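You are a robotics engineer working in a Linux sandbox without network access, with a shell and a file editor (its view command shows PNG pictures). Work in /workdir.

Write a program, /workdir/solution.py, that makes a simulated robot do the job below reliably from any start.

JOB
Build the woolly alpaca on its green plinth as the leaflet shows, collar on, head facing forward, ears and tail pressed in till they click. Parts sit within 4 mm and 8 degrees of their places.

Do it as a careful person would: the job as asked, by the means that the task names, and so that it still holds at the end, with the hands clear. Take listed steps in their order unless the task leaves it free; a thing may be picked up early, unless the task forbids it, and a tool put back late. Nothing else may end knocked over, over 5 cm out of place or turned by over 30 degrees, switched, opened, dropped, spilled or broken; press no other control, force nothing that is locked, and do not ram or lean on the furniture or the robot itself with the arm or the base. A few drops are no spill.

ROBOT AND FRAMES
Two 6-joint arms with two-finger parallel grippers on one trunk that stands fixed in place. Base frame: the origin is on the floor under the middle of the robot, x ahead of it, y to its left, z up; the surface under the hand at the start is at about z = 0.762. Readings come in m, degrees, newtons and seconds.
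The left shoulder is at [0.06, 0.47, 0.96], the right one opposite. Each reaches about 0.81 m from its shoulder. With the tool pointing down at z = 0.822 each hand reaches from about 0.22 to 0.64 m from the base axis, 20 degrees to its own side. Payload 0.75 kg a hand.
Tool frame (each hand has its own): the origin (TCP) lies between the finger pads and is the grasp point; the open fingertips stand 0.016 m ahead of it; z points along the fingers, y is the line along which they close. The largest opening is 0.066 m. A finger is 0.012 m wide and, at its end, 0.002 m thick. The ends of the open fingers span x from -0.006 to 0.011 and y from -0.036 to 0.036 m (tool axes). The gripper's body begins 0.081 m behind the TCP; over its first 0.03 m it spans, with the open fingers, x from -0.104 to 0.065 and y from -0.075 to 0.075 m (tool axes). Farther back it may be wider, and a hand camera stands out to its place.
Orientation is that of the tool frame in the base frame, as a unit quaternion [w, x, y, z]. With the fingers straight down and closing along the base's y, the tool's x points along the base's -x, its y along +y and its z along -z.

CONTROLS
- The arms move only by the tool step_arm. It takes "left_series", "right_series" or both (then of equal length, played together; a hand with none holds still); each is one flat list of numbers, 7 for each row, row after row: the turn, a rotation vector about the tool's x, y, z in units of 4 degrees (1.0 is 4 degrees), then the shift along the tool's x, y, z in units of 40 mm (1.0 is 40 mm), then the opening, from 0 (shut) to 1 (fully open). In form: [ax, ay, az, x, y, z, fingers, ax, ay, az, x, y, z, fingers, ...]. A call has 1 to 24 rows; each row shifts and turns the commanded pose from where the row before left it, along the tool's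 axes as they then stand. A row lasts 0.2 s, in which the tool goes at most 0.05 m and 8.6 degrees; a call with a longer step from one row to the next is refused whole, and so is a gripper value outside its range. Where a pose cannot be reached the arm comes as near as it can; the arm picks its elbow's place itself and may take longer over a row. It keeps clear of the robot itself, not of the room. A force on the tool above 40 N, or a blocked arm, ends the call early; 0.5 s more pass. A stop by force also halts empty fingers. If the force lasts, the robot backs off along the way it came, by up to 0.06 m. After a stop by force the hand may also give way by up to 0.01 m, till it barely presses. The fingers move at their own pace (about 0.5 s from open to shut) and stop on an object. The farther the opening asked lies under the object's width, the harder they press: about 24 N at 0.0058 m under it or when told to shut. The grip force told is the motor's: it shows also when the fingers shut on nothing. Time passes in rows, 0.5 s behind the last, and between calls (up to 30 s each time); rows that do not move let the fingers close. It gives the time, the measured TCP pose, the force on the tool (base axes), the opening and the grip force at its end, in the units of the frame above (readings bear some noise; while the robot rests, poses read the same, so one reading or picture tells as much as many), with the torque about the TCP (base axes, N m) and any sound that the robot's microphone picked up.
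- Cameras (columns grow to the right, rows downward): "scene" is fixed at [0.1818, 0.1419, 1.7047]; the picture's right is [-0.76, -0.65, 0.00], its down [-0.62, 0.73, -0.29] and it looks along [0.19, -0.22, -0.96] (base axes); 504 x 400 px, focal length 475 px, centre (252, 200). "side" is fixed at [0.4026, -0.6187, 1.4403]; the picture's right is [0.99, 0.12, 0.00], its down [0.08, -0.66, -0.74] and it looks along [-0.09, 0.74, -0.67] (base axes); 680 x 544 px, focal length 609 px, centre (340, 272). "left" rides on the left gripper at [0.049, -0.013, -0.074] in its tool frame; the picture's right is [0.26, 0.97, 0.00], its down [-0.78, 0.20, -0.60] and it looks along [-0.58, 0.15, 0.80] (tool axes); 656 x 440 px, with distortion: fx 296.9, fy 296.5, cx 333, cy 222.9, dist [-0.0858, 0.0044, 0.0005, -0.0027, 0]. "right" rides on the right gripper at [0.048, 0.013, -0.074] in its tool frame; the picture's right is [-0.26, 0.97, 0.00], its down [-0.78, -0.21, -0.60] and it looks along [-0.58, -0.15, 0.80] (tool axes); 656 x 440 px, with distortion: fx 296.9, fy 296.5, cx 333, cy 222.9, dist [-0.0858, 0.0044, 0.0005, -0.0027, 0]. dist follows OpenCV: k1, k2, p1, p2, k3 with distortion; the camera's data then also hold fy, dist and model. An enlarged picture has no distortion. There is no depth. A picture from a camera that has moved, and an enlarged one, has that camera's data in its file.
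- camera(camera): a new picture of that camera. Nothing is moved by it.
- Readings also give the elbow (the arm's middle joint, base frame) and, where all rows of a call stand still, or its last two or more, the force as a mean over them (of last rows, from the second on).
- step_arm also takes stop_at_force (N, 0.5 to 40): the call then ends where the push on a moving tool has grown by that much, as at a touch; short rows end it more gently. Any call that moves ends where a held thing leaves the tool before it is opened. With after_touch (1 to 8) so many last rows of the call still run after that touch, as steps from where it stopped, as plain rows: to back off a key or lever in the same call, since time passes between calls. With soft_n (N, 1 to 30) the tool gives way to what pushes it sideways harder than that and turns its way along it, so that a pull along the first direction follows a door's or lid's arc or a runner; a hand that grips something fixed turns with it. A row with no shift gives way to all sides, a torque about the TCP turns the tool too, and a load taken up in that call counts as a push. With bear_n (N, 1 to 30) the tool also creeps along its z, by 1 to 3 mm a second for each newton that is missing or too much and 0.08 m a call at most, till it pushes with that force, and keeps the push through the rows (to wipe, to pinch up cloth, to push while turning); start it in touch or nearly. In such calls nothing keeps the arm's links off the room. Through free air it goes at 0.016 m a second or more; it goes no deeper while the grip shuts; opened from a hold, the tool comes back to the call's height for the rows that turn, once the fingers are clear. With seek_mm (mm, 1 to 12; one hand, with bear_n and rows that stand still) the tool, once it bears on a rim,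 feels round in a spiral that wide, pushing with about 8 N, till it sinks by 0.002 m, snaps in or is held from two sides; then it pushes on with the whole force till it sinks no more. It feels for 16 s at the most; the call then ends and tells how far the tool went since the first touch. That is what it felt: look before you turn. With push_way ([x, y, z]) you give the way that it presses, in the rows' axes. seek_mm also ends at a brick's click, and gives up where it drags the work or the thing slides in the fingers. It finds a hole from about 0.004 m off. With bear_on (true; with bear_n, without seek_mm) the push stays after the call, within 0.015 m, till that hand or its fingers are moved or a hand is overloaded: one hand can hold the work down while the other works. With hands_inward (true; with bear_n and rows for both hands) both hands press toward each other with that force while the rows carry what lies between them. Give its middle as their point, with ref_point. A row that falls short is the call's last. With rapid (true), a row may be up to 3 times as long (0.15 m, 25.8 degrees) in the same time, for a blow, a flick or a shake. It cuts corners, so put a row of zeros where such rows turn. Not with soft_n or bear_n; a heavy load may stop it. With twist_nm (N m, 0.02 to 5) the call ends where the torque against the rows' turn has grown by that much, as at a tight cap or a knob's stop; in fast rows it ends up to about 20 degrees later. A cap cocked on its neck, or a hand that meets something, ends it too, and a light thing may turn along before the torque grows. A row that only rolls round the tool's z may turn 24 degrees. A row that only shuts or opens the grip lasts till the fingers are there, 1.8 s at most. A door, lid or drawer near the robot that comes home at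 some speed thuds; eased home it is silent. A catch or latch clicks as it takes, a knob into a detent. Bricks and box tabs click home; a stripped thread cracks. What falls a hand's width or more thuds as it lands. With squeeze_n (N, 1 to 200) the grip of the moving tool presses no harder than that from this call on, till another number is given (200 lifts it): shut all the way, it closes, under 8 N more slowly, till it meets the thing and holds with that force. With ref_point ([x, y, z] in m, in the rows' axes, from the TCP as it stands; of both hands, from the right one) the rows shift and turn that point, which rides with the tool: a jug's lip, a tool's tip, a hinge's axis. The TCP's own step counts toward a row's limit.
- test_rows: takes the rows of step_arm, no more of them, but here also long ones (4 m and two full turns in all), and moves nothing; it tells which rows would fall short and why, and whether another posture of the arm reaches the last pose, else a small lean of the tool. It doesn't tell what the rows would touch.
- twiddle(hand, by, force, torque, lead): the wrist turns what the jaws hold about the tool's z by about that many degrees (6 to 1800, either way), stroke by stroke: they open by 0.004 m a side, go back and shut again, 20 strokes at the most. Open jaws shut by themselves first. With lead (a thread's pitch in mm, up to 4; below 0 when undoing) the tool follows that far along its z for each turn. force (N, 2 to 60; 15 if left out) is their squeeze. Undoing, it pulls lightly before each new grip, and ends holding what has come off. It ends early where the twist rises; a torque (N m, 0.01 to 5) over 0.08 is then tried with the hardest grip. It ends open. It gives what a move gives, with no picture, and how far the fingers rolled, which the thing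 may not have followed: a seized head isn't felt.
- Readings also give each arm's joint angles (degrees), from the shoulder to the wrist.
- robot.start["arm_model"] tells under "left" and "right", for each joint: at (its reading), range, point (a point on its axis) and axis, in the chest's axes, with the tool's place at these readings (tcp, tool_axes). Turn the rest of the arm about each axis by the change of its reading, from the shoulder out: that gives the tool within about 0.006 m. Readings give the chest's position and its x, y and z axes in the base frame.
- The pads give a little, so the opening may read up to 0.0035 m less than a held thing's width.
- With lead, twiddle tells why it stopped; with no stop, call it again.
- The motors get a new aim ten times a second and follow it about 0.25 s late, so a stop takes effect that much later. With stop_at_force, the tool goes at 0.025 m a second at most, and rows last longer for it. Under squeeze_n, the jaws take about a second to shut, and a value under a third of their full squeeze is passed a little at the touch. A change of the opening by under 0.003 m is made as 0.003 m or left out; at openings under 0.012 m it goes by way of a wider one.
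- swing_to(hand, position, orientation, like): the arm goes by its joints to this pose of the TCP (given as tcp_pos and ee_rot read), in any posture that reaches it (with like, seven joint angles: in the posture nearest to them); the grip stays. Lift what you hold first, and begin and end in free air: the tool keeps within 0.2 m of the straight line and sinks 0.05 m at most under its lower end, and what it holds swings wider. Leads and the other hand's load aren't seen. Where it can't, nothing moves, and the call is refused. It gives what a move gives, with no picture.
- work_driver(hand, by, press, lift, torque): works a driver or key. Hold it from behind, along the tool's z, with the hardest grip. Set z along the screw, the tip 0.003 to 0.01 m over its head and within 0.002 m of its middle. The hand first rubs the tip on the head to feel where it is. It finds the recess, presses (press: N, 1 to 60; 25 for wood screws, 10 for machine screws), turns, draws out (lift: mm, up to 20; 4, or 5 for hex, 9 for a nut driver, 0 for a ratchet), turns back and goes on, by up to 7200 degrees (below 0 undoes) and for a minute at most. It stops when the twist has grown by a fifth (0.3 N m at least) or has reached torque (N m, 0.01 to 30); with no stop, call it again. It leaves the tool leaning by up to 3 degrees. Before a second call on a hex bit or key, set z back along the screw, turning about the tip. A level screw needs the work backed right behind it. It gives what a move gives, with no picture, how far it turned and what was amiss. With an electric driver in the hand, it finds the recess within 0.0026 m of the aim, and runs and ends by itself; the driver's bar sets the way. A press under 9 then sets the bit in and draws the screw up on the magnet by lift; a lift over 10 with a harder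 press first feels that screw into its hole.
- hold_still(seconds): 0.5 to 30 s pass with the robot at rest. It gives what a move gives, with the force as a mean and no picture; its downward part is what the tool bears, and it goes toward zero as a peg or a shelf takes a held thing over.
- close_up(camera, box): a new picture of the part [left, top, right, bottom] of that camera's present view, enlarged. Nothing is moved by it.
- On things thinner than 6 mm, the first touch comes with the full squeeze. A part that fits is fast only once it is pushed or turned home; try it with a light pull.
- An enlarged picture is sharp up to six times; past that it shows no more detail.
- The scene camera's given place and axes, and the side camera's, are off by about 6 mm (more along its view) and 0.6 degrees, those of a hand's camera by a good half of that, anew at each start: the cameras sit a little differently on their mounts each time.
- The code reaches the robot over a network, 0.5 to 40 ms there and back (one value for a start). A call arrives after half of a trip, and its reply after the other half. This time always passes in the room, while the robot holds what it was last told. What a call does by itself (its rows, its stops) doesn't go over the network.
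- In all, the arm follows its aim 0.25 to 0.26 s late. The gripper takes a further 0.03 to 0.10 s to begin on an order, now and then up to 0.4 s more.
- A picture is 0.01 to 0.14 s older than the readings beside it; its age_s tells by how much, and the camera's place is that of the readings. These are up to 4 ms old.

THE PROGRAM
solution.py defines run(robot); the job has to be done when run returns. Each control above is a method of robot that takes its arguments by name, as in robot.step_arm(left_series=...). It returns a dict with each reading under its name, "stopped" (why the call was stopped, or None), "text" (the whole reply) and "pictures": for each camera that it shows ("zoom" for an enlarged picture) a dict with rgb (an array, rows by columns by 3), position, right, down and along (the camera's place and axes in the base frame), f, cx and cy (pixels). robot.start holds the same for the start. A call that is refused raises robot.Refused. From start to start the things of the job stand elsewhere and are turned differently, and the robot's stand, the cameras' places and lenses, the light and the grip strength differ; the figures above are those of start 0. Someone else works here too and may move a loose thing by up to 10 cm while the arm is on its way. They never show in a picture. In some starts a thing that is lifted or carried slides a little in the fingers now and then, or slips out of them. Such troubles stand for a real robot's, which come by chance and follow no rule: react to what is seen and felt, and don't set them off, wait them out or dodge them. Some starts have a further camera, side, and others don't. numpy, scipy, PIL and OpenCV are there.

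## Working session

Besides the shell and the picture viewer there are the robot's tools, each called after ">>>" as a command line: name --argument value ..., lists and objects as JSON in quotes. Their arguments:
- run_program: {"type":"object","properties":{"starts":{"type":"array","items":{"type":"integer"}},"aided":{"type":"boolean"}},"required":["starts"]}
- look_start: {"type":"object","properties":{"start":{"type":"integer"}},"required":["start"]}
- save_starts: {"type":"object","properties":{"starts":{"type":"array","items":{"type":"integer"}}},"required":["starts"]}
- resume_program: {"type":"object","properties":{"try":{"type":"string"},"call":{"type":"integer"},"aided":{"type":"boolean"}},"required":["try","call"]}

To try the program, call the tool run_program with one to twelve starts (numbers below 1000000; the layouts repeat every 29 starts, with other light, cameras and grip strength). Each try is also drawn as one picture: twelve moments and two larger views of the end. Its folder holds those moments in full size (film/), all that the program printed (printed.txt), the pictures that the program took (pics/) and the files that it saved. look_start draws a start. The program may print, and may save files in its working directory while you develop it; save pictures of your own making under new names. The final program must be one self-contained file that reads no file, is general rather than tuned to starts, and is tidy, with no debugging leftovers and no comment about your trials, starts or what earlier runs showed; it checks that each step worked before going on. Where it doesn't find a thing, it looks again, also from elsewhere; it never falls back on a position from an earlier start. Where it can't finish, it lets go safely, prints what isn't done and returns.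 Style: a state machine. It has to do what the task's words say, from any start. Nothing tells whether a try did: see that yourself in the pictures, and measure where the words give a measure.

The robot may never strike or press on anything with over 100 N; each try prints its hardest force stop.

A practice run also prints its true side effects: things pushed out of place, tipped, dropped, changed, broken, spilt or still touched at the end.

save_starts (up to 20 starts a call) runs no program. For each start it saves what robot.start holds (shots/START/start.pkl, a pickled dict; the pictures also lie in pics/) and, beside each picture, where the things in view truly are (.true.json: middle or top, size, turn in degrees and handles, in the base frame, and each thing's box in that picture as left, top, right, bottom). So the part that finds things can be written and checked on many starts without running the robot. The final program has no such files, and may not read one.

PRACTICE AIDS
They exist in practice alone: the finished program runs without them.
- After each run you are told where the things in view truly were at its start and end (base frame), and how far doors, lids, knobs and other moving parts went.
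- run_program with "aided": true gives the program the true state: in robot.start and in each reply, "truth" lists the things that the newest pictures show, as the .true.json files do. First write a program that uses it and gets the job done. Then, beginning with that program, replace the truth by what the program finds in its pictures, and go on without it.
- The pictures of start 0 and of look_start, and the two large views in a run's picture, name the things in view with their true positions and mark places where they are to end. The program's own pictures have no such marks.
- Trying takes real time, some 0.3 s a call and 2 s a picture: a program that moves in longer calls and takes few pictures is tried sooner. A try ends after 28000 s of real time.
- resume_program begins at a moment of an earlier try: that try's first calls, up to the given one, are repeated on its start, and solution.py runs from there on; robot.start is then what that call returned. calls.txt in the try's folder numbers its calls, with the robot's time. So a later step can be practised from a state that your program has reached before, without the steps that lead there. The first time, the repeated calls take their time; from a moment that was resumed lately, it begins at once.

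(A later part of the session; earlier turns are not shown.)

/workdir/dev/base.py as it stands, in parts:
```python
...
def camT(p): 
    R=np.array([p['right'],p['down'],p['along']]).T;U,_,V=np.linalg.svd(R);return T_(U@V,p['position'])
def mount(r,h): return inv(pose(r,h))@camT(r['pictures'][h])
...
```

View /workdir/m.png

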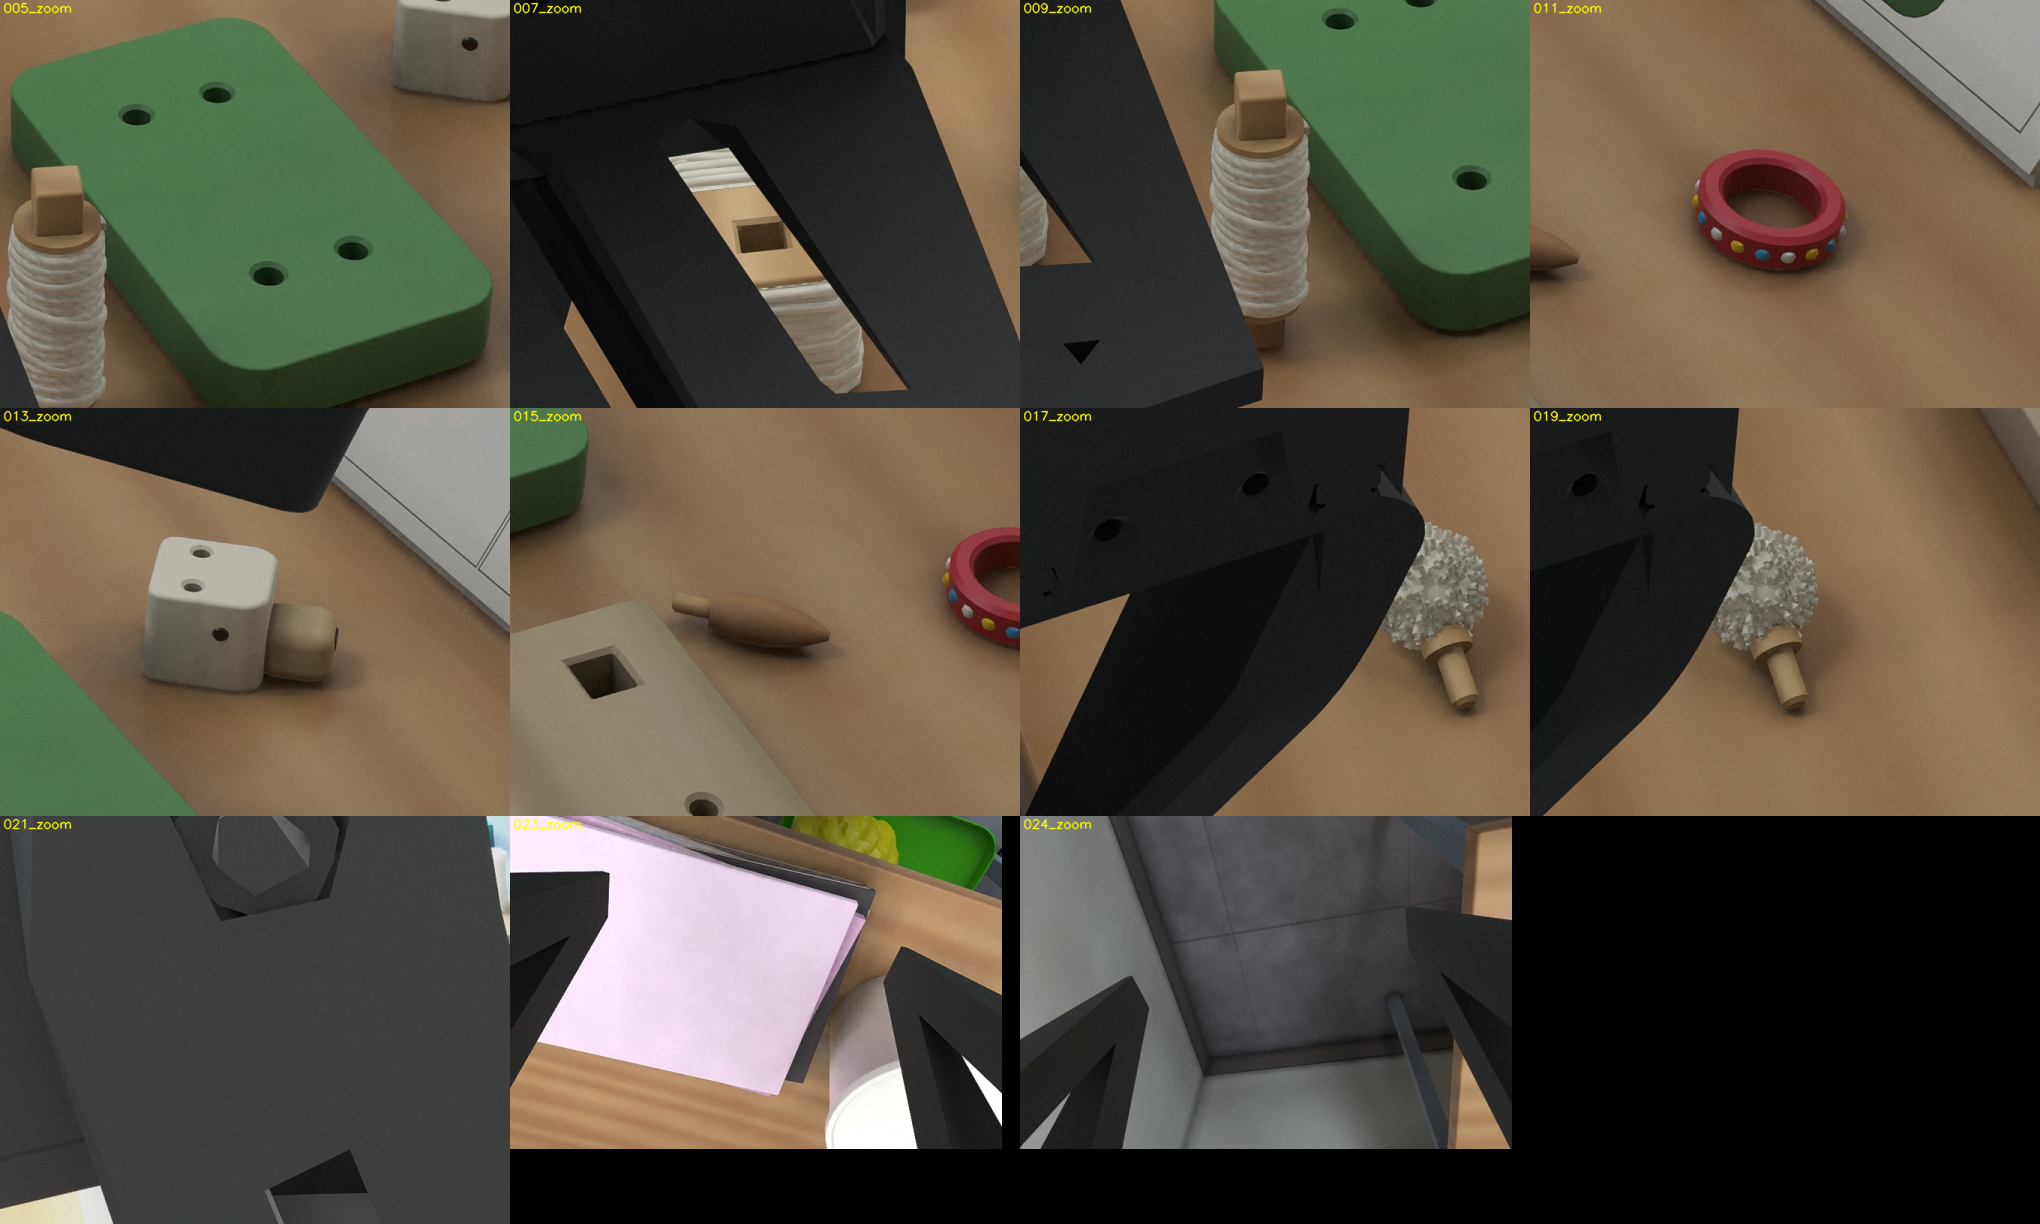

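```bash
mkdir -p /workdir/src; cd /workdir; cat > src/a_geometry.py <<'E'
import math
from collections import namedtuple

import cv2
import numpy as np
from scipy.spatial import ConvexHull

cv2.setNumThreads(1)

MM = 1e-3
DEG = math.pi / 180
TABLE_Z = 0.762
UP = np.array([0.0, 0.0, 1.0])
HANDS = ("left", "right")


# ----------------------------------------------------------------------------------------------
# Rigid transforms
# ----------------------------------------------------------------------------------------------

def rot_x(a):
    c, s = math.cos(a), math.sin(a)
    return np.array([[1, 0, 0], [0, c, -s], [0, s, c]])


def rot_y(a):
    c, s = math.cos(a), math.sin(a)
    return np.array([[c, 0, s], [0, 1, 0], [-s, 0, c]])


def rot_z(a):
    c, s = math.cos(a), math.sin(a)
    return np.array([[c, -s, 0], [s, c, 0], [0, 0, 1]])


def rot_exp(v):
    return cv2.Rodrigues(np.array(v, float))[0]


def rot_log(R):
    v = 0.5 * np.array([R[2, 1] - R[1, 2], R[0, 2] - R[2, 0], R[1, 0] - R[0, 1]])
    s, c = norm(v), 0.5 * (R[0, 0] + R[1, 1] + R[2, 2] - 1)
    if s < 1e-4:
        return v if c > 0 else cv2.Rodrigues(np.array(R, float))[0].ravel()
    return v * (math.atan2(s, c) / s)


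def rot_between(a, b):
    """The shortest turn that takes direction a to direction b."""
    axis = cross(a, b)
    return rot_exp(unit(axis) * math.atan2(norm(axis), float(np.dot(a, b))))


def norm(v):
    return math.sqrt(float(np.dot(v, v)))


def unit(v):
    return np.asarray(v, float) / max(norm(v), 1e-12)


def cross(a, b):
    return np.array([a[1] * b[2] - a[2] * b[1], a[2] * b[0] - a[0] * b[2], a[0] * b[1] - a[1] * b[0]])


def skew(v):
    return np.array([[0, -v[2], v[1]], [v[2], 0, -v[0]], [-v[1], v[0], 0]])


def angle_between(a, b):
    return math.atan2(norm(cross(a, b)), float(np.dot(a, b)))


def heading(v):
    return math.atan2(v[1], v[0])


def wrap(a, period=2 * math.pi):
    return (a + period / 2) % period - period / 2


def pose(R=None, p=(0, 0, 0)):
    T = np.eye(4)
    if R is not None:
        T[:3, :3] = R
    T[:3, 3] = p
    return T


def inverse(T):
    return pose(T[:3, :3].T, -T[:3, :3].T @ T[:3, 3])


def apply(T, points):
    return np.asarray(points, float) @ T[:3, :3].T + T[:3, 3]


def shifted(T, d):
    return pose(T[:3, :3], T[:3, 3] + d)


def nudged(T, twist):
    """T shifted by twist[:3] and turned about its own origin by twist[3:], in its parent's axes."""
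    return pose(rot_exp(twist[3:]) @ T[:3, :3], T[:3, 3] + twist[:3])


def twist_between(A, B):
    """The twist that nudges A to B."""
    return np.concatenate([B[:3, 3] - A[:3, 3], rot_log(B[:3, :3] @ A[:3, :3].T)])


def spread(shift_mm, turn_deg, pivot=None):
    """A twist's covariance; the turns are about pivot (measured from the origin) if one is given."""
    sigma = np.concatenate([np.broadcast_to(shift_mm, 3) * MM, np.broadcast_to(turn_deg, 3) * DEG])
    A = np.eye(6)
    if pivot is not None:
        A[:3, 3:] = skew(pivot)
    return A @ np.diag(sigma ** 2) @ A.T


class Frame:
    """A rigid thing, placed relative to its parent or, without one, in the base frame."""

    def __init__(self, name, local=None, parent=None, shape=None):
        self.name, self.parent, self.shape = name, parent, shape
        self.local = np.eye(4) if local is None else local

    @property
    def world(self):
        return self.local if self.parent is None else self.parent.world @ self.local

    def chain(self):
        return [self] if self.parent is None else [self] + self.parent.chain()

    def hang_on(self, parent):
        world = self.world
        self.parent = parent
        self.local = world if parent is None else inverse(parent.world) @ world


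# ----------------------------------------------------------------------------------------------
# Shapes: edges to look for and convex pieces that hide them (built in millimetres)
# ----------------------------------------------------------------------------------------------

ANY_EDGE, HUE_EDGE, DARK_INSIDE = range(3)
Piece = namedtuple("Piece", "normals offsets centre radius corners")


def outline(half_x, half_y, radius, steps):
    """A rounded rectangle, counterclockwise."""
    points = []
    for k, (sx, sy) in enumerate(((1, 1), (-1, 1), (-1, -1), (1, -1))):
        a = (k + np.linspace(0, 1, steps + 1)) * math.pi / 2
        points.append(np.c_[sx * (half_x - radius) + radius * np.cos(a),
                            sy * (half_y - radius) + radius * np.sin(a)])
    return np.vstack(points)


def ring_points(rings, steps, place):
    """Rings are (z, radius) or (z, half_x, half_y, corner radius)."""
    layers = []
    for z, *size in rings:
        flat = outline(*(size * 3 if len(size) == 1 else size), steps)
        layers.append(np.c_[flat, np.full(len(flat), z)])
    layers = np.array(layers)
    distinct = np.abs(layers - np.roll(layers, 1, axis=1)).max(axis=(0, 2)) > 1e-6
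    return apply(np.eye(4) if place is None else place, layers[:, distinct]) * MM


def convex_piece(points):
    hull = ConvexHull(points)
    planes = hull.equations[np.unique(np.round(hull.equations, 5), axis=0, return_index=True)[1]]
    corners = points[hull.vertices]
    centre = (corners.min(0) + corners.max(0)) / 2
    return Piece(planes[:, :3], planes[:, 3], centre, np.linalg.norm(corners - centre, axis=1).max(), corners)


class Shape:
    """Each edge is a row: start, end, the normals of its two faces, sharp, cue, tolerance."""

    def __init__(self):
        self.edges = np.zeros((0, 15))
        self.pieces = []

    def add_edges(self, start, end, first, second, sharp, cue, tolerance):
        start, end, first, second = (np.reshape(v, (-1, 3)) for v in (start, end, first, second))
        rows = np.c_[start, end, first, second, np.tile([sharp, cue, tolerance * MM], (len(start), 1))]
        self.edges = np.vstack([self.edges, rows])

    def block(self, rings, place=None):
        self.pieces.append(convex_piece(ring_points(rings, 3, place).reshape(-1, 3)))
        return self

    def solid(self, rings, place=None, creases=(), unseen=(), cue=ANY_EDGE, tolerance=0.1):
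        """A convex solid through rings of rising z; creases and unseen list rings by their index."""
        P = ring_points(rings, 10, place)
        Q = np.roll(P, -1, axis=1)
        sides = np.cross(Q[1:] - P[:-1], P[1:] - Q[:-1])
        sides /= np.maximum(np.linalg.norm(sides, axis=2, keepdims=True), 1e-15)
        cap = np.broadcast_to(UP if place is None else place[:3, 2], P[:1].shape)
        faces = np.concatenate([-cap, sides, cap])
        for k in range(len(rings)):
            if k not in unseen:
                self.add_edges(P[k], Q[k], faces[k], faces[k + 1], k in creases,
                               cue, tolerance)
        self.add_edges(P[:-1], P[1:], np.roll(sides, 1, axis=1), sides, False, cue, tolerance)
        return self.block(rings, place)

    def hole(self, x, y, z, half, chamfer, square=False):
        """A chamfered hole in a top face."""
        rings = [(z - d, h, h, 0 if square else h) for d, h in ((chamfer, half), (0, half + chamfer))]
        P = ring_points(rings, 4, pose(p=(x, y, 0)))
        Q = np.roll(P, -1, axis=1)
        inward = -np.cross(Q[1] - P[0], P[1] - Q[0])
        inward /= np.linalg.norm(inward, axis=1, keepdims=True)
        top = np.broadcast_to(UP, P[1].shape)
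        self.add_edges(P[1], Q[1], top, top, True, ANY_EDGE, 0.15)
        self.add_edges(P[0], Q[0], inward, inward, 2, DARK_INSIDE, 0.1)
        return self
E
cat > src/b_vision.py <<'E'


# ----------------------------------------------------------------------------------------------
# Fitting shapes to pictures
# ----------------------------------------------------------------------------------------------

Samples = namedtuple("Samples", "points tangents cues tolerances")


class Shot:
    """One picture, with the frame of the camera that took it."""

    def __init__(self, picture, camera):
        self.camera, self.rgb = camera, np.ascontiguousarray(picture["rgb"])
        self.focal = np.array([picture["f"], picture.get("fy", picture["f"])])
        self.centre = np.array([picture["cx"], picture["cy"]]) - 0.5
        self.dist = picture.get("dist")
        self.size = np.array(self.rgb.shape[1::-1])
        self.smooth = cv2.GaussianBlur(self.rgb.astype(np.float32), (0, 0), 0.9)

    def project(self, points):
        """Pixels and depths of points given in the base frame."""
        T = self.camera.world
        local = (np.reshape(points, (-1, 3)) - T[:3, 3]) @ T[:3, :3]
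        flat = local[:, :2] / np.maximum(local[:, 2:], 1e-3)
        if self.dist is not None:
            k1, k2, p1, p2 = self.dist[:4]
            x, y = flat.T
            r2 = np.minimum(x * x + y * y, 3.0)
            gain = 1 + k1 * r2 + k2 * r2 * r2
            flat = np.c_[x * gain + 2 * p1 * x * y + p2 * (r2 + 2 * x * x),
                         y * gain + 2 * p2 * x * y + p1 * (r2 + 2 * y * y)]
        return flat * self.focal + self.centre, local[:, 2]

    def shows(self, points, margin=3):
        pixels, depth = self.project(points)
        return (depth > 0.02) & (pixels > margin).all(1) & (pixels < self.size - 1 - margin).all(1)

    def colours(self, pixels):
        grid = np.asarray(pixels, np.float32)
        return cv2.remap(self.smooth, grid, None, cv2.INTER_LINEAR, borderMode=cv2.BORDER_REPLICATE)

    def normals(self, points, tangents):
        """Pixels of edge points, their depths, and the edges' normals in the picture."""
        pixels, depth = self.project(points)
        along = self.project(points + 1e-4 * tangents)[0] - pixels
        along /= np.maximum(np.linalg.norm(along, axis=1, keepdims=True), 1e-12)
        return pixels, depth, np.c_[-along[:, 1], along[:, 0]]


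def hidden(points, eye, things, margin=-0.35 * MM):
    """Which points (base frame) the things hide from the eye."""
    out = np.zeros(len(points), bool)
    rays = eye - points
    lengths = np.einsum("ij,ij->i", rays, rays)
    for thing in things:
        T = thing.world
        for piece in thing.shape.pieces:
            to_centre = apply(T, piece.centre) - points
            t = np.clip(np.einsum("ij,ij->i", to_centre, rays) / lengths, 0, 1)
            miss = to_centre - t[:, None] * rays
            near = np.nonzero((np.einsum("ij,ij->i", miss, miss) < (piece.radius + abs(margin)) ** 2) & ~out)[0]
            if not len(near):
                continue
            normals = piece.normals @ T[:3, :3].T
            height = (points[near] - T[:3, 3]) @ normals.T + (piece.offsets - margin)
            rate = rays[near] @ normals.T
            cut = -height / np.where(np.abs(rate) < 1e-12, 1e-12, rate)
            enter = np.where(rate < 0, cut, 0).max(1)
            leave = np.where(rate >= 0, cut, 1).min(1)
            out[near[enter < leave]] = True
    return out


def edge_samples(shot, thing, blockers, spacing=5.0, most=260):
    """Points on the thing's edges that the shot should show, in the thing's own frame.

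    The tangents run so that the normal in the picture points out of the outline."""
    T, eye = thing.world, shot.camera.world[:3, 3]
    edges = thing.shape.edges
    to_eye = apply(inverse(T), eye) - edges[:, :3]
    to_eye /= np.linalg.norm(to_eye, axis=1, keepdims=True)
    first, second = (np.einsum("ij,ij->i", to_eye, edges[:, k:k + 3]) for k in (6, 9))
    rim = (first > 0) != (second > 0)
    seen = rim | ((edges[:, 12] > 0) & (np.minimum(first, second) > 0.12))
    edges, flip = edges[seen], (rim & (first > 0))[seen]
    span = edges[:, 3:6] - edges[:, :3]
    depth = max(norm(eye - T[:3, 3]), 0.04)
    lengths = np.linalg.norm(np.cross(span, to_eye[seen]), axis=1) * shot.focal[0] / depth
    ends = np.cumsum(lengths)
    if not len(ends):
        return Samples(np.zeros((0, 3)), np.zeros((0, 3)), np.zeros(0, int), np.zeros(0))
    step = max(spacing, ends[-1] / (2 * most))
    marks = np.arange(step / 2, ends[-1], step)
    k = np.searchsorted(ends, marks)
    points = edges[k, 3:6] - span[k] * ((ends[k] - marks) / lengths[k])[:, None]
    tangents = span[k] / np.linalg.norm(span[k], axis=1, keepdims=True) * np.where(flip[k], -1, 1)[:, None]
    keep = np.nonzero(shot.shows(apply(T, points)))[0]
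    lifted = apply(T, points[keep] + np.outer(edges[k[keep], 12] == 2, UP) * 1.2 * MM)
    keep = keep[~hidden(lifted, eye, blockers)]
    if len(keep) > most:
        keep = keep[np.linspace(0, len(keep) - 1, most).astype(int)]
    return Samples(points[keep], tangents[keep], edges[k[keep], 13].astype(int), edges[k[keep], 14])


def edge_candidates(shot, pixels, normals, cues, reach, keep=4):
    """The strongest edges across each sample: their offsets in pixels and their merits (0 to 1)."""
    steps = np.arange(-reach - 2, reach + 3, dtype=np.float32)
    line = pixels[:, None] + steps[None, :, None] * normals[:, None]
    along = 1.3 * np.c_[normals[:, 1], -normals[:, 0]][:, None]
    before, middle, after = (shot.colours(line + k * along) for k in (-1, 0, 1))
    colour = (before + middle + after) / 3
    slope = (colour[:, 2:] - colour[:, :-2]) / 2
    colour = colour[:, 1:-1]
    level = np.sqrt((colour * colour).sum(2))
    size = np.sqrt((slope * slope).sum(2))
    aslant = np.sqrt(((after - before)[:, 1:-1] ** 2).sum(2)) / 2.6
    brighter = (slope * colour).sum(2) / (level + 1e-3)
    hue = np.sqrt(np.maximum(size * size - brighter * brighter, 0))
    strength = np.choose(cues[:, None], [np.hypot(size, 2 * hue), 5 * hue, brighter]) * (aslant < 0.6 * size)
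    strength = (strength / (level + 40))[:, 1:-1]
    low, peak, high = size[:, :-2], size[:, 1:-1], size[:, 2:]
    merit = np.where((peak > low) & (peak >= high), np.clip((strength - 0.008) / 0.04, 0, None), 0)
    offsets = steps[2:-2] + 0.5 * (low - high) / np.minimum(low - 2 * peak + high, -1e-6)
    best = np.argsort(-merit, axis=1)[:, :keep]
    merit = np.take_along_axis(merit, best, 1)
    return np.take_along_axis(offsets, best, 1), merit / (0.5 + merit)


class Match:
    """The samples of one thing in one shot, with the edges found near them."""

    def __init__(self, shot, thing, blockers):
        self.shot, self.thing = shot, thing
        self.samples = edge_samples(shot, thing, blockers)
        self.count = len(self.samples.points)
        self.agree = 0.0

    def search(self, reach):
        T = self.thing.world
        self.pixels, depth, self.normals = self.shot.normals(apply(T, self.samples.points),
                                                             self.samples.tangents @ T[:3, :3].T)
        self.sigma = np.hypot(0.4, self.samples.tolerances * self.shot.focal[0] / depth)
        self.offsets, self.merits = edge_candidates(self.shot, self.pixels, self.normals, self.samples.cues, reach)

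    def linearise(self, free, blur):
        """Jacobian, residuals and weights of the samples, each drawn to the edges within about blur."""
        points = apply(self.thing.world, self.samples.points)
        pixels, depth = self.shot.project(points)
        gaps = self.offsets - np.einsum("ij,ij->i", pixels - self.pixels, self.normals)[:, None]
        width = np.hypot(1.5 * self.sigma, blur)[:, None]
        pull = self.merits * np.exp(-0.5 * (gaps / width) ** 2)
        total = pull.sum(1)
        residuals = (pull * gaps).sum(1) / (total + 1e-9)
        trust = total / (total + 0.08)
        self.agree = float(np.mean(np.minimum(total / 0.3, 1)))
        C = self.shot.camera.world
        rays = (points - C[:3, 3]) / depth[:, None]
        across = self.normals @ C[:3, :2].T
        gradient = across - np.einsum("ij,ij->i", across, rays)[:, None] * C[:3, 2]
        gradient *= (self.shot.focal[0] / depth)[:, None]
        jacobian = np.zeros((self.count, 6 * len(free)))
        moved, moving = self.thing.chain(), self.shot.camera.chain()
        for k, frame in enumerate(free):
            sign = (frame in moved) - (frame in moving)
            if sign:
                axes = np.eye(3) if frame.parent is None else frame.parent.world[:3, :3]
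                arm = points - frame.world[:3, 3]
                jacobian[:, 6 * k:6 * k + 6] = sign * np.c_[gradient @ axes, np.cross(arm, gradient) @ axes]
        return jacobian, residuals, 0.3 * trust / (self.sigma ** 2 + 0.25 * blur ** 2)


Fit = namedtuple("Fit", "matches covariance")


def fit(shots, things, blockers, priors, reach=8):
    """Moves the frames in priors, {frame: (pose, covariance)}, till the things' edges lie on the shots'."""
    free = list(priors)
    stiffness = np.zeros((6 * len(free),) * 2)
    for k, frame in enumerate(free):
        stiffness[6 * k:6 * k + 6, 6 * k:6 * k + 6] = np.linalg.inv(priors[frame][1])
    information, matches = stiffness, []
    for span, blurs in ((reach, (reach / 2, reach / 3, reach / 4.5)), (5, (1.5, 1.0, 0.6, 0.5))):
        matches = [m for m in (Match(s, t, blockers) for s in shots for t in things) if m.count >= 4]
        for match in matches:
            match.search(span)
        for blur in blurs:
            information = stiffness.copy()
            pull = stiffness @ np.concatenate([twist_between(f.local, priors[f][0]) for f in free])
            for match in matches:
                jacobian, residuals, weights = match.linearise(free, blur)
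                information += jacobian.T @ (jacobian * weights[:, None])
                pull += jacobian.T @ (weights * residuals)
            step = np.linalg.solve(information, pull)
            for k, frame in enumerate(free):
                frame.local = nudged(frame.local, step[6 * k:6 * k + 6])
    full = np.linalg.inv(information)
    return Fit(matches, {f: full[6 * k:6 * k + 6, 6 * k:6 * k + 6] for k, f in enumerate(free)})
E
cat > dev/meas.py <<'E'
import sys,pickle,glob
for f in ('a_geometry','b_vision'): exec(open(f'/workdir/src/{f}.py').read())
np.set_printoptions(precision=2,suppress=True,linewidth=200)
def camT(p):
    R=np.array([p['right'],p['down'],p['along']]).T;U,_,V=np.linalg.svd(R);return pose(U@V,p['position'])
def load(run): return pickle.load(open(glob.glob(f'/workdir/runs/{run}*/log.pkl')[0],'rb'))
def overlay(shot,things,blockers,sc=2,crop=True,matches=None):
    im=cv2.resize(shot.rgb[:,:,::-1],None,fx=sc,fy=sc,interpolation=cv2.INTER_CUBIC).copy();U=[]
    for t in things:
        s=edge_samples(shot,t,blockers,3,600)
        if not len(s.points): continue
        u,_,n=shot.normals(apply(t.world,s.points),s.tangents@t.world[:3,:3].T);u=(u+.5)*sc-.5;U.append(u)
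        for a,b,c in zip(u,n,s.cues):
            cv2.circle(im,tuple(int(x*16) for x in a),10,[(255,255,0),(255,0,255),(0,255,255)][c],-1,cv2.LINE_AA,4)
    if crop and U:
        U=np.vstack(U);lo=np.maximum(U.min(0)-25,0).astype(int);hi=(U.max(0)+25).astype(int);im=im[lo[1]:hi[1],lo[0]:hi[0]]
    return im
def sheet(ims,cols,w=500,h=400,out='/workdir/m.png',labels=None):
    T=[]
    for k,i in enumerate(ims):
        s=min(w/i.shape[1],h/i.shape[0]);i=cv2.resize(i,None,fx=s,fy=s,interpolation=cv2.INTER_AREA if s<1 else cv2.INTER_CUBIC)[:h,:w]
        t=np.zeros((h,w,3),np.uint8);t[:i.shape[0],:i.shape[1]]=i
        if labels: cv2.putText(t,str(labels[k]),(3,13),0,0.45,(0,255,255),1,cv2.LINE_AA)
        T.append(t)
    while len(T)%cols:T.append(T[0]*0)
    cv2.imwrite(out,np.vstack([np.hstack(T[r:r+cols]) for r in range(0,len(T),cols)]))
E
cat > dev/ortho.py <<'E'
exec(open('/workdir/dev/meas.py').read())
# rectified views with a mm grid
def rect(pic,o,ex,ey,half,res):
    s=Shot(pic,Frame('c',camT(pic)));xs=np.arange(-half[0],half[0],1/res);ys=np.arange(half[1],-half[1],-1/res)
    X,Y=np.meshgrid(xs,ys);P=np.array(o)+(X[...,None]*ex+Y[...,None]*ey)*MM
    u=s.project(P.reshape(-1,3))[0].reshape(*X.shape,2).astype(np.float32)
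    im=cv2.remap(s.rgb[:,:,::-1].copy(),u,None,cv2.INTER_CUBIC)
    ov=im.copy()
    for x in range(-100,101,10):
        cv2.line(ov,(int((x+half[0])*res),0),(int((x+half[0])*res),9999),(255,255,255),1);cv2.line(ov,(0,int((half[1]-x)*res)),(9999,int((half[1]-x)*res)),(255,255,255),1)
    return cv2.addWeighted(im,.75,ov,.25,0)
L=load('008_start13');tr=[t for t in L[3][2]['truth'] if not any(k in t['name'] for k in ('leaflet','folder','alpaca leg'))]
ims=[]
for i,t in enumerate(tr):
    pic=L[4+2*i][2]['pictures']['zoom'];a=t['yaw']*DEG
    if t['name'] in('alpaca plinth','alpaca body','alpaca head','parts rack','leg rack','beaded collar'):
        z=t['foot_top_z'][1]-(0.002 if 'body' in t['name'] else 0)
        ims.append(rect(pic,t['centre'][:2]+[z],rot_z(a)[:,0],rot_z(a)[:,1],(80,60) if t['size'][0]>.08 else (40,30),4 if t['size'][0]>.08 else 8))
sheet(ims,3,640,480)
E
python3 dev/ortho.py
```

```text
(no output)
```

View /workdir/m.png

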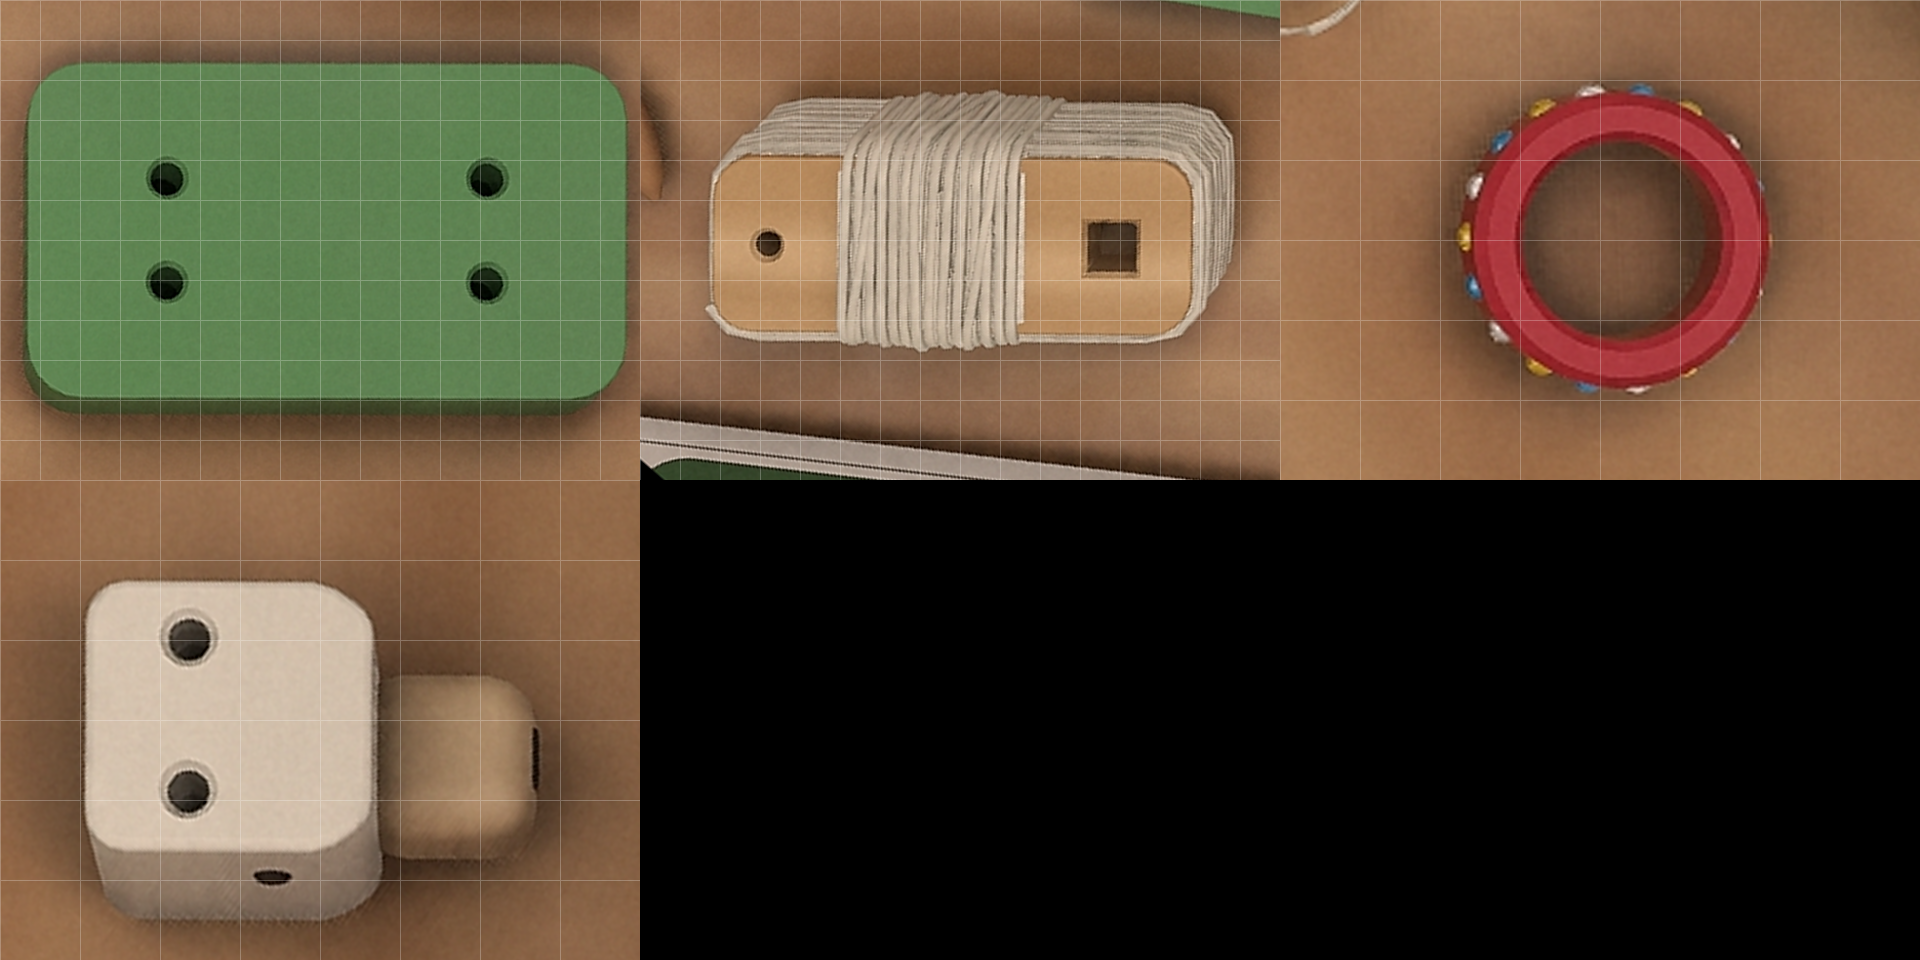

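```bash
cd /workdir; cat > dev/ortho2.py <<'E'
exec(open('/workdir/dev/ortho.py').read().split("L=load(")[0])
ims=[]
def get(run,name,side,k=0):
    L=load(run);tr=[t for t in L[3][2]['truth'] if not any(k in t['name'] for k in ('leaflet','folder','alpaca leg'))]
    i=[i for i,t in enumerate(tr) if name in t['name']][k];return tr[i],L[4+2*i+side][2]['pictures']['zoom']
def board(t,pic,axis,half,res,c=None):
    c=np.array(t['centre'] if c is None else c);v=unit(pic['position']-c);ey=unit(cross(v,axis));return rect(pic,c,axis,ey,half,res)
for run,n,sd,k in(('008_start8','ear',1,0),('008_start8','tail',1,0),('008_start13','ear',0,0)):
    t,p=get(run,n,sd,k);ax=rot_z(t['yaw']*DEG)@rot_y(t['tilt']*DEG)[:,2];ims.append(board(t,p,ax,(40,30),8))
t,p=get('008_start8','neck',1);ims.append(board(t,p,UP,(64,48),5))
L=load('004_start0');p=L[13][2]['pictures']['zoom'];ims.append(board(None,p,UP,(64,48),5,[0.397,0.168,0.811]))
t,p=get('008_start29','parts rack',0);a=t['yaw']*DEG;ims.append(rect(p,t['centre'][:2]+[0.786],rot_z(a)[:,0],rot_z(a)[:,1],(80,60),4))
sheet(ims,3,640,480)
E
python3 dev/ortho2.py
```

```text
Traceback (most recent call last):
  File "/workdir/dev/ortho2.py", line 11, in <module>
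    L=load('004_start0');p=L[13][2]['pictures']['zoom'];ims.append(board(None,p,UP,(64,48),5,[0.397,0.168,0.811]))
  File "<string>", line 6, in load
IndexError: list index out of range
```

View /workdir/m.png

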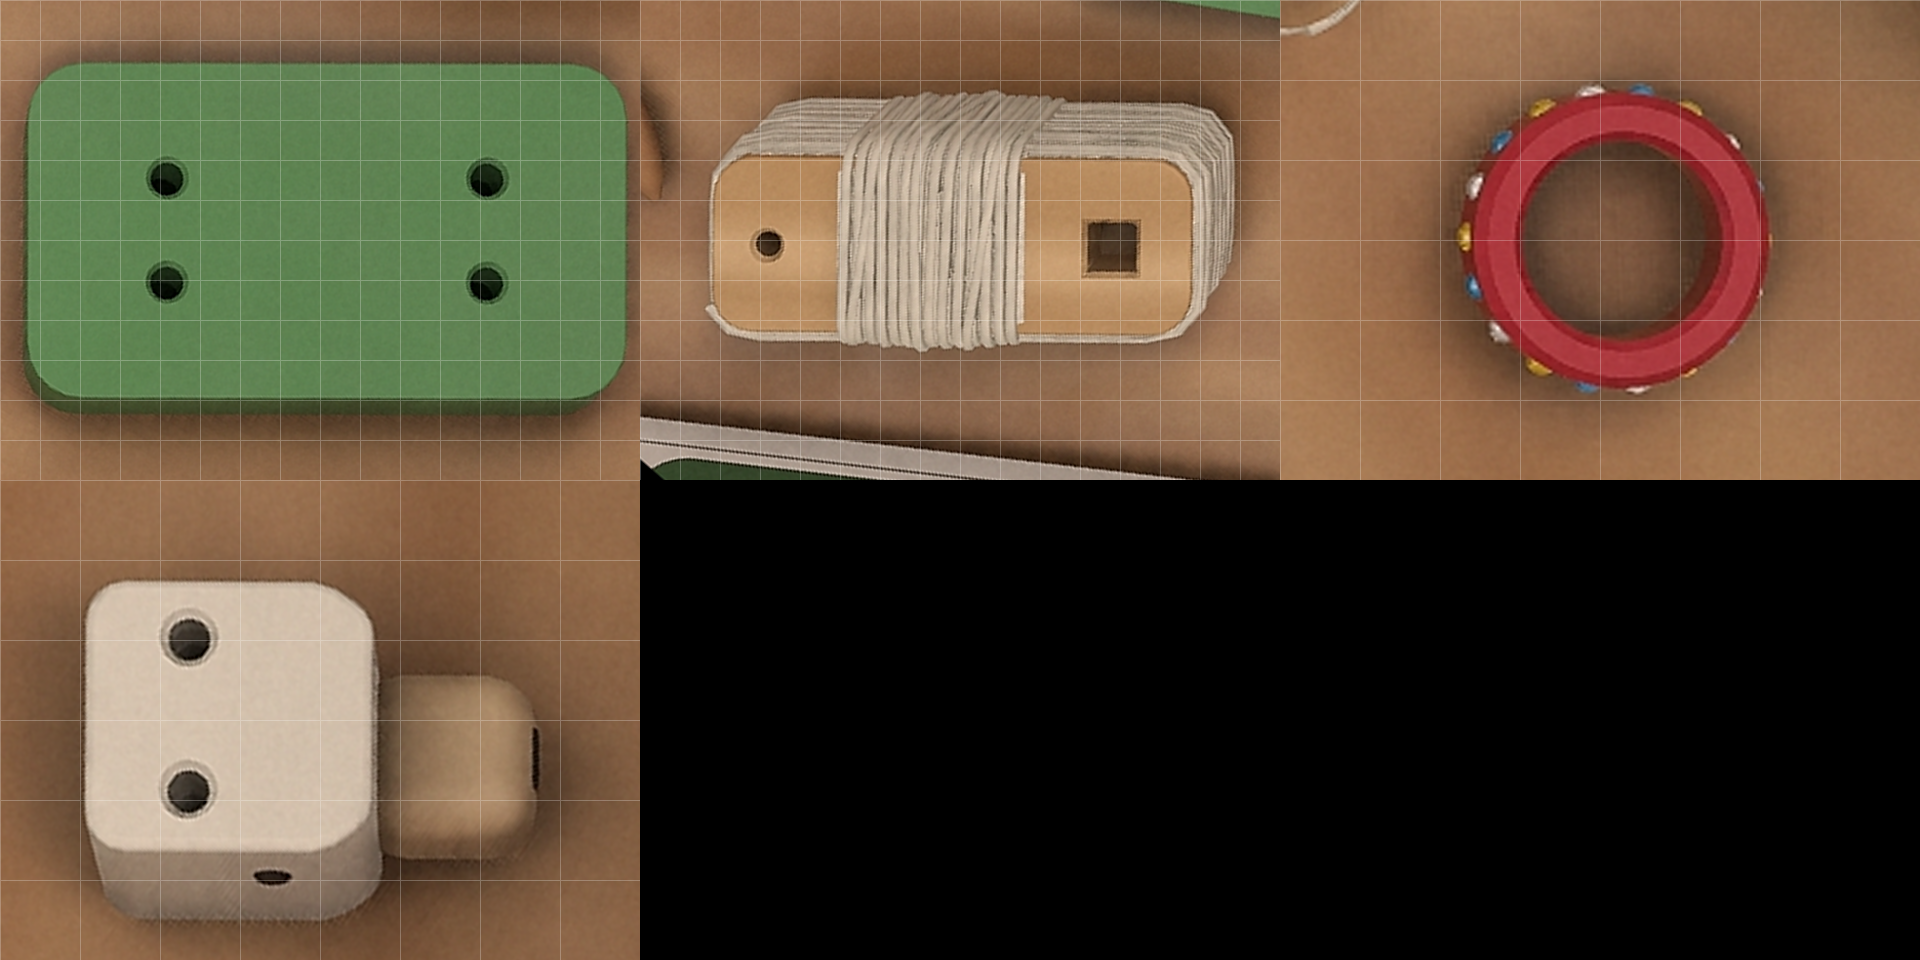

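```bash
cd /workdir; cat >> dev/meas.py <<'E'
import os,json
if os.path.exists('/workdir/m.png'): os.remove('/workdir/m.png')
def loadpic(run,k):
    f=glob.glob(f'/workdir/runs/{run}*/pics/{k:03d}_*.png')[0];p={a:np.array(b) if isinstance(b,list) else b for a,b in json.load(open(f[:-3]+'json')).items()};p['rgb']=cv2.imread(f)[:,:,::-1];return p
E
sed -i "s/L=load('004_start0');p=L\[13\]\[2\]\['pictures'\]\['zoom'\]/p=loadpic('004',13)/" dev/ortho2.py; python3 dev/ortho2.py
```

```text
Traceback (most recent call last):
  File "/workdir/dev/ortho2.py", line 12, in <module>
    t,p=get('008_start29','parts rack',0);a=t['yaw']*DEG;ims.append(rect(p,t['centre'][:2]+[0.786],rot_z(a)[:,0],rot_z(a)[:,1],(80,60),4))
        ~~~^^^^^^^^^^^^^^^^^^^^^^^^^^^^^^
  File "/workdir/dev/ortho2.py", line 5, in get
    i=[i for i,t in enumerate(tr) if name in t['name']][k];return tr[i],L[4+2*i+side][2]['pictures']['zoom']
      ~~~~~~~~~~~~~~~~~~~~~~~~~~~~~~~~~~~~~~~~~~~~~~~~~^^^
IndexError: list index out of range
```

View /workdir/m.png

```text
The path /workdir/m.png does not exist. Please provide a valid path.
```

```bash
cd /workdir; sed -i "s/^t,p=get('008_start29','parts rack',0).*/p=loadpic('004',12);a=-97*DEG;ims.append(rect(p,[0.423,-0.18,0.786],rot_z(a)[:,0],rot_z(a)[:,1],(80,60),4))/" dev/ortho2.py; python3 dev/ortho2.py
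```

```text
(no output)
```

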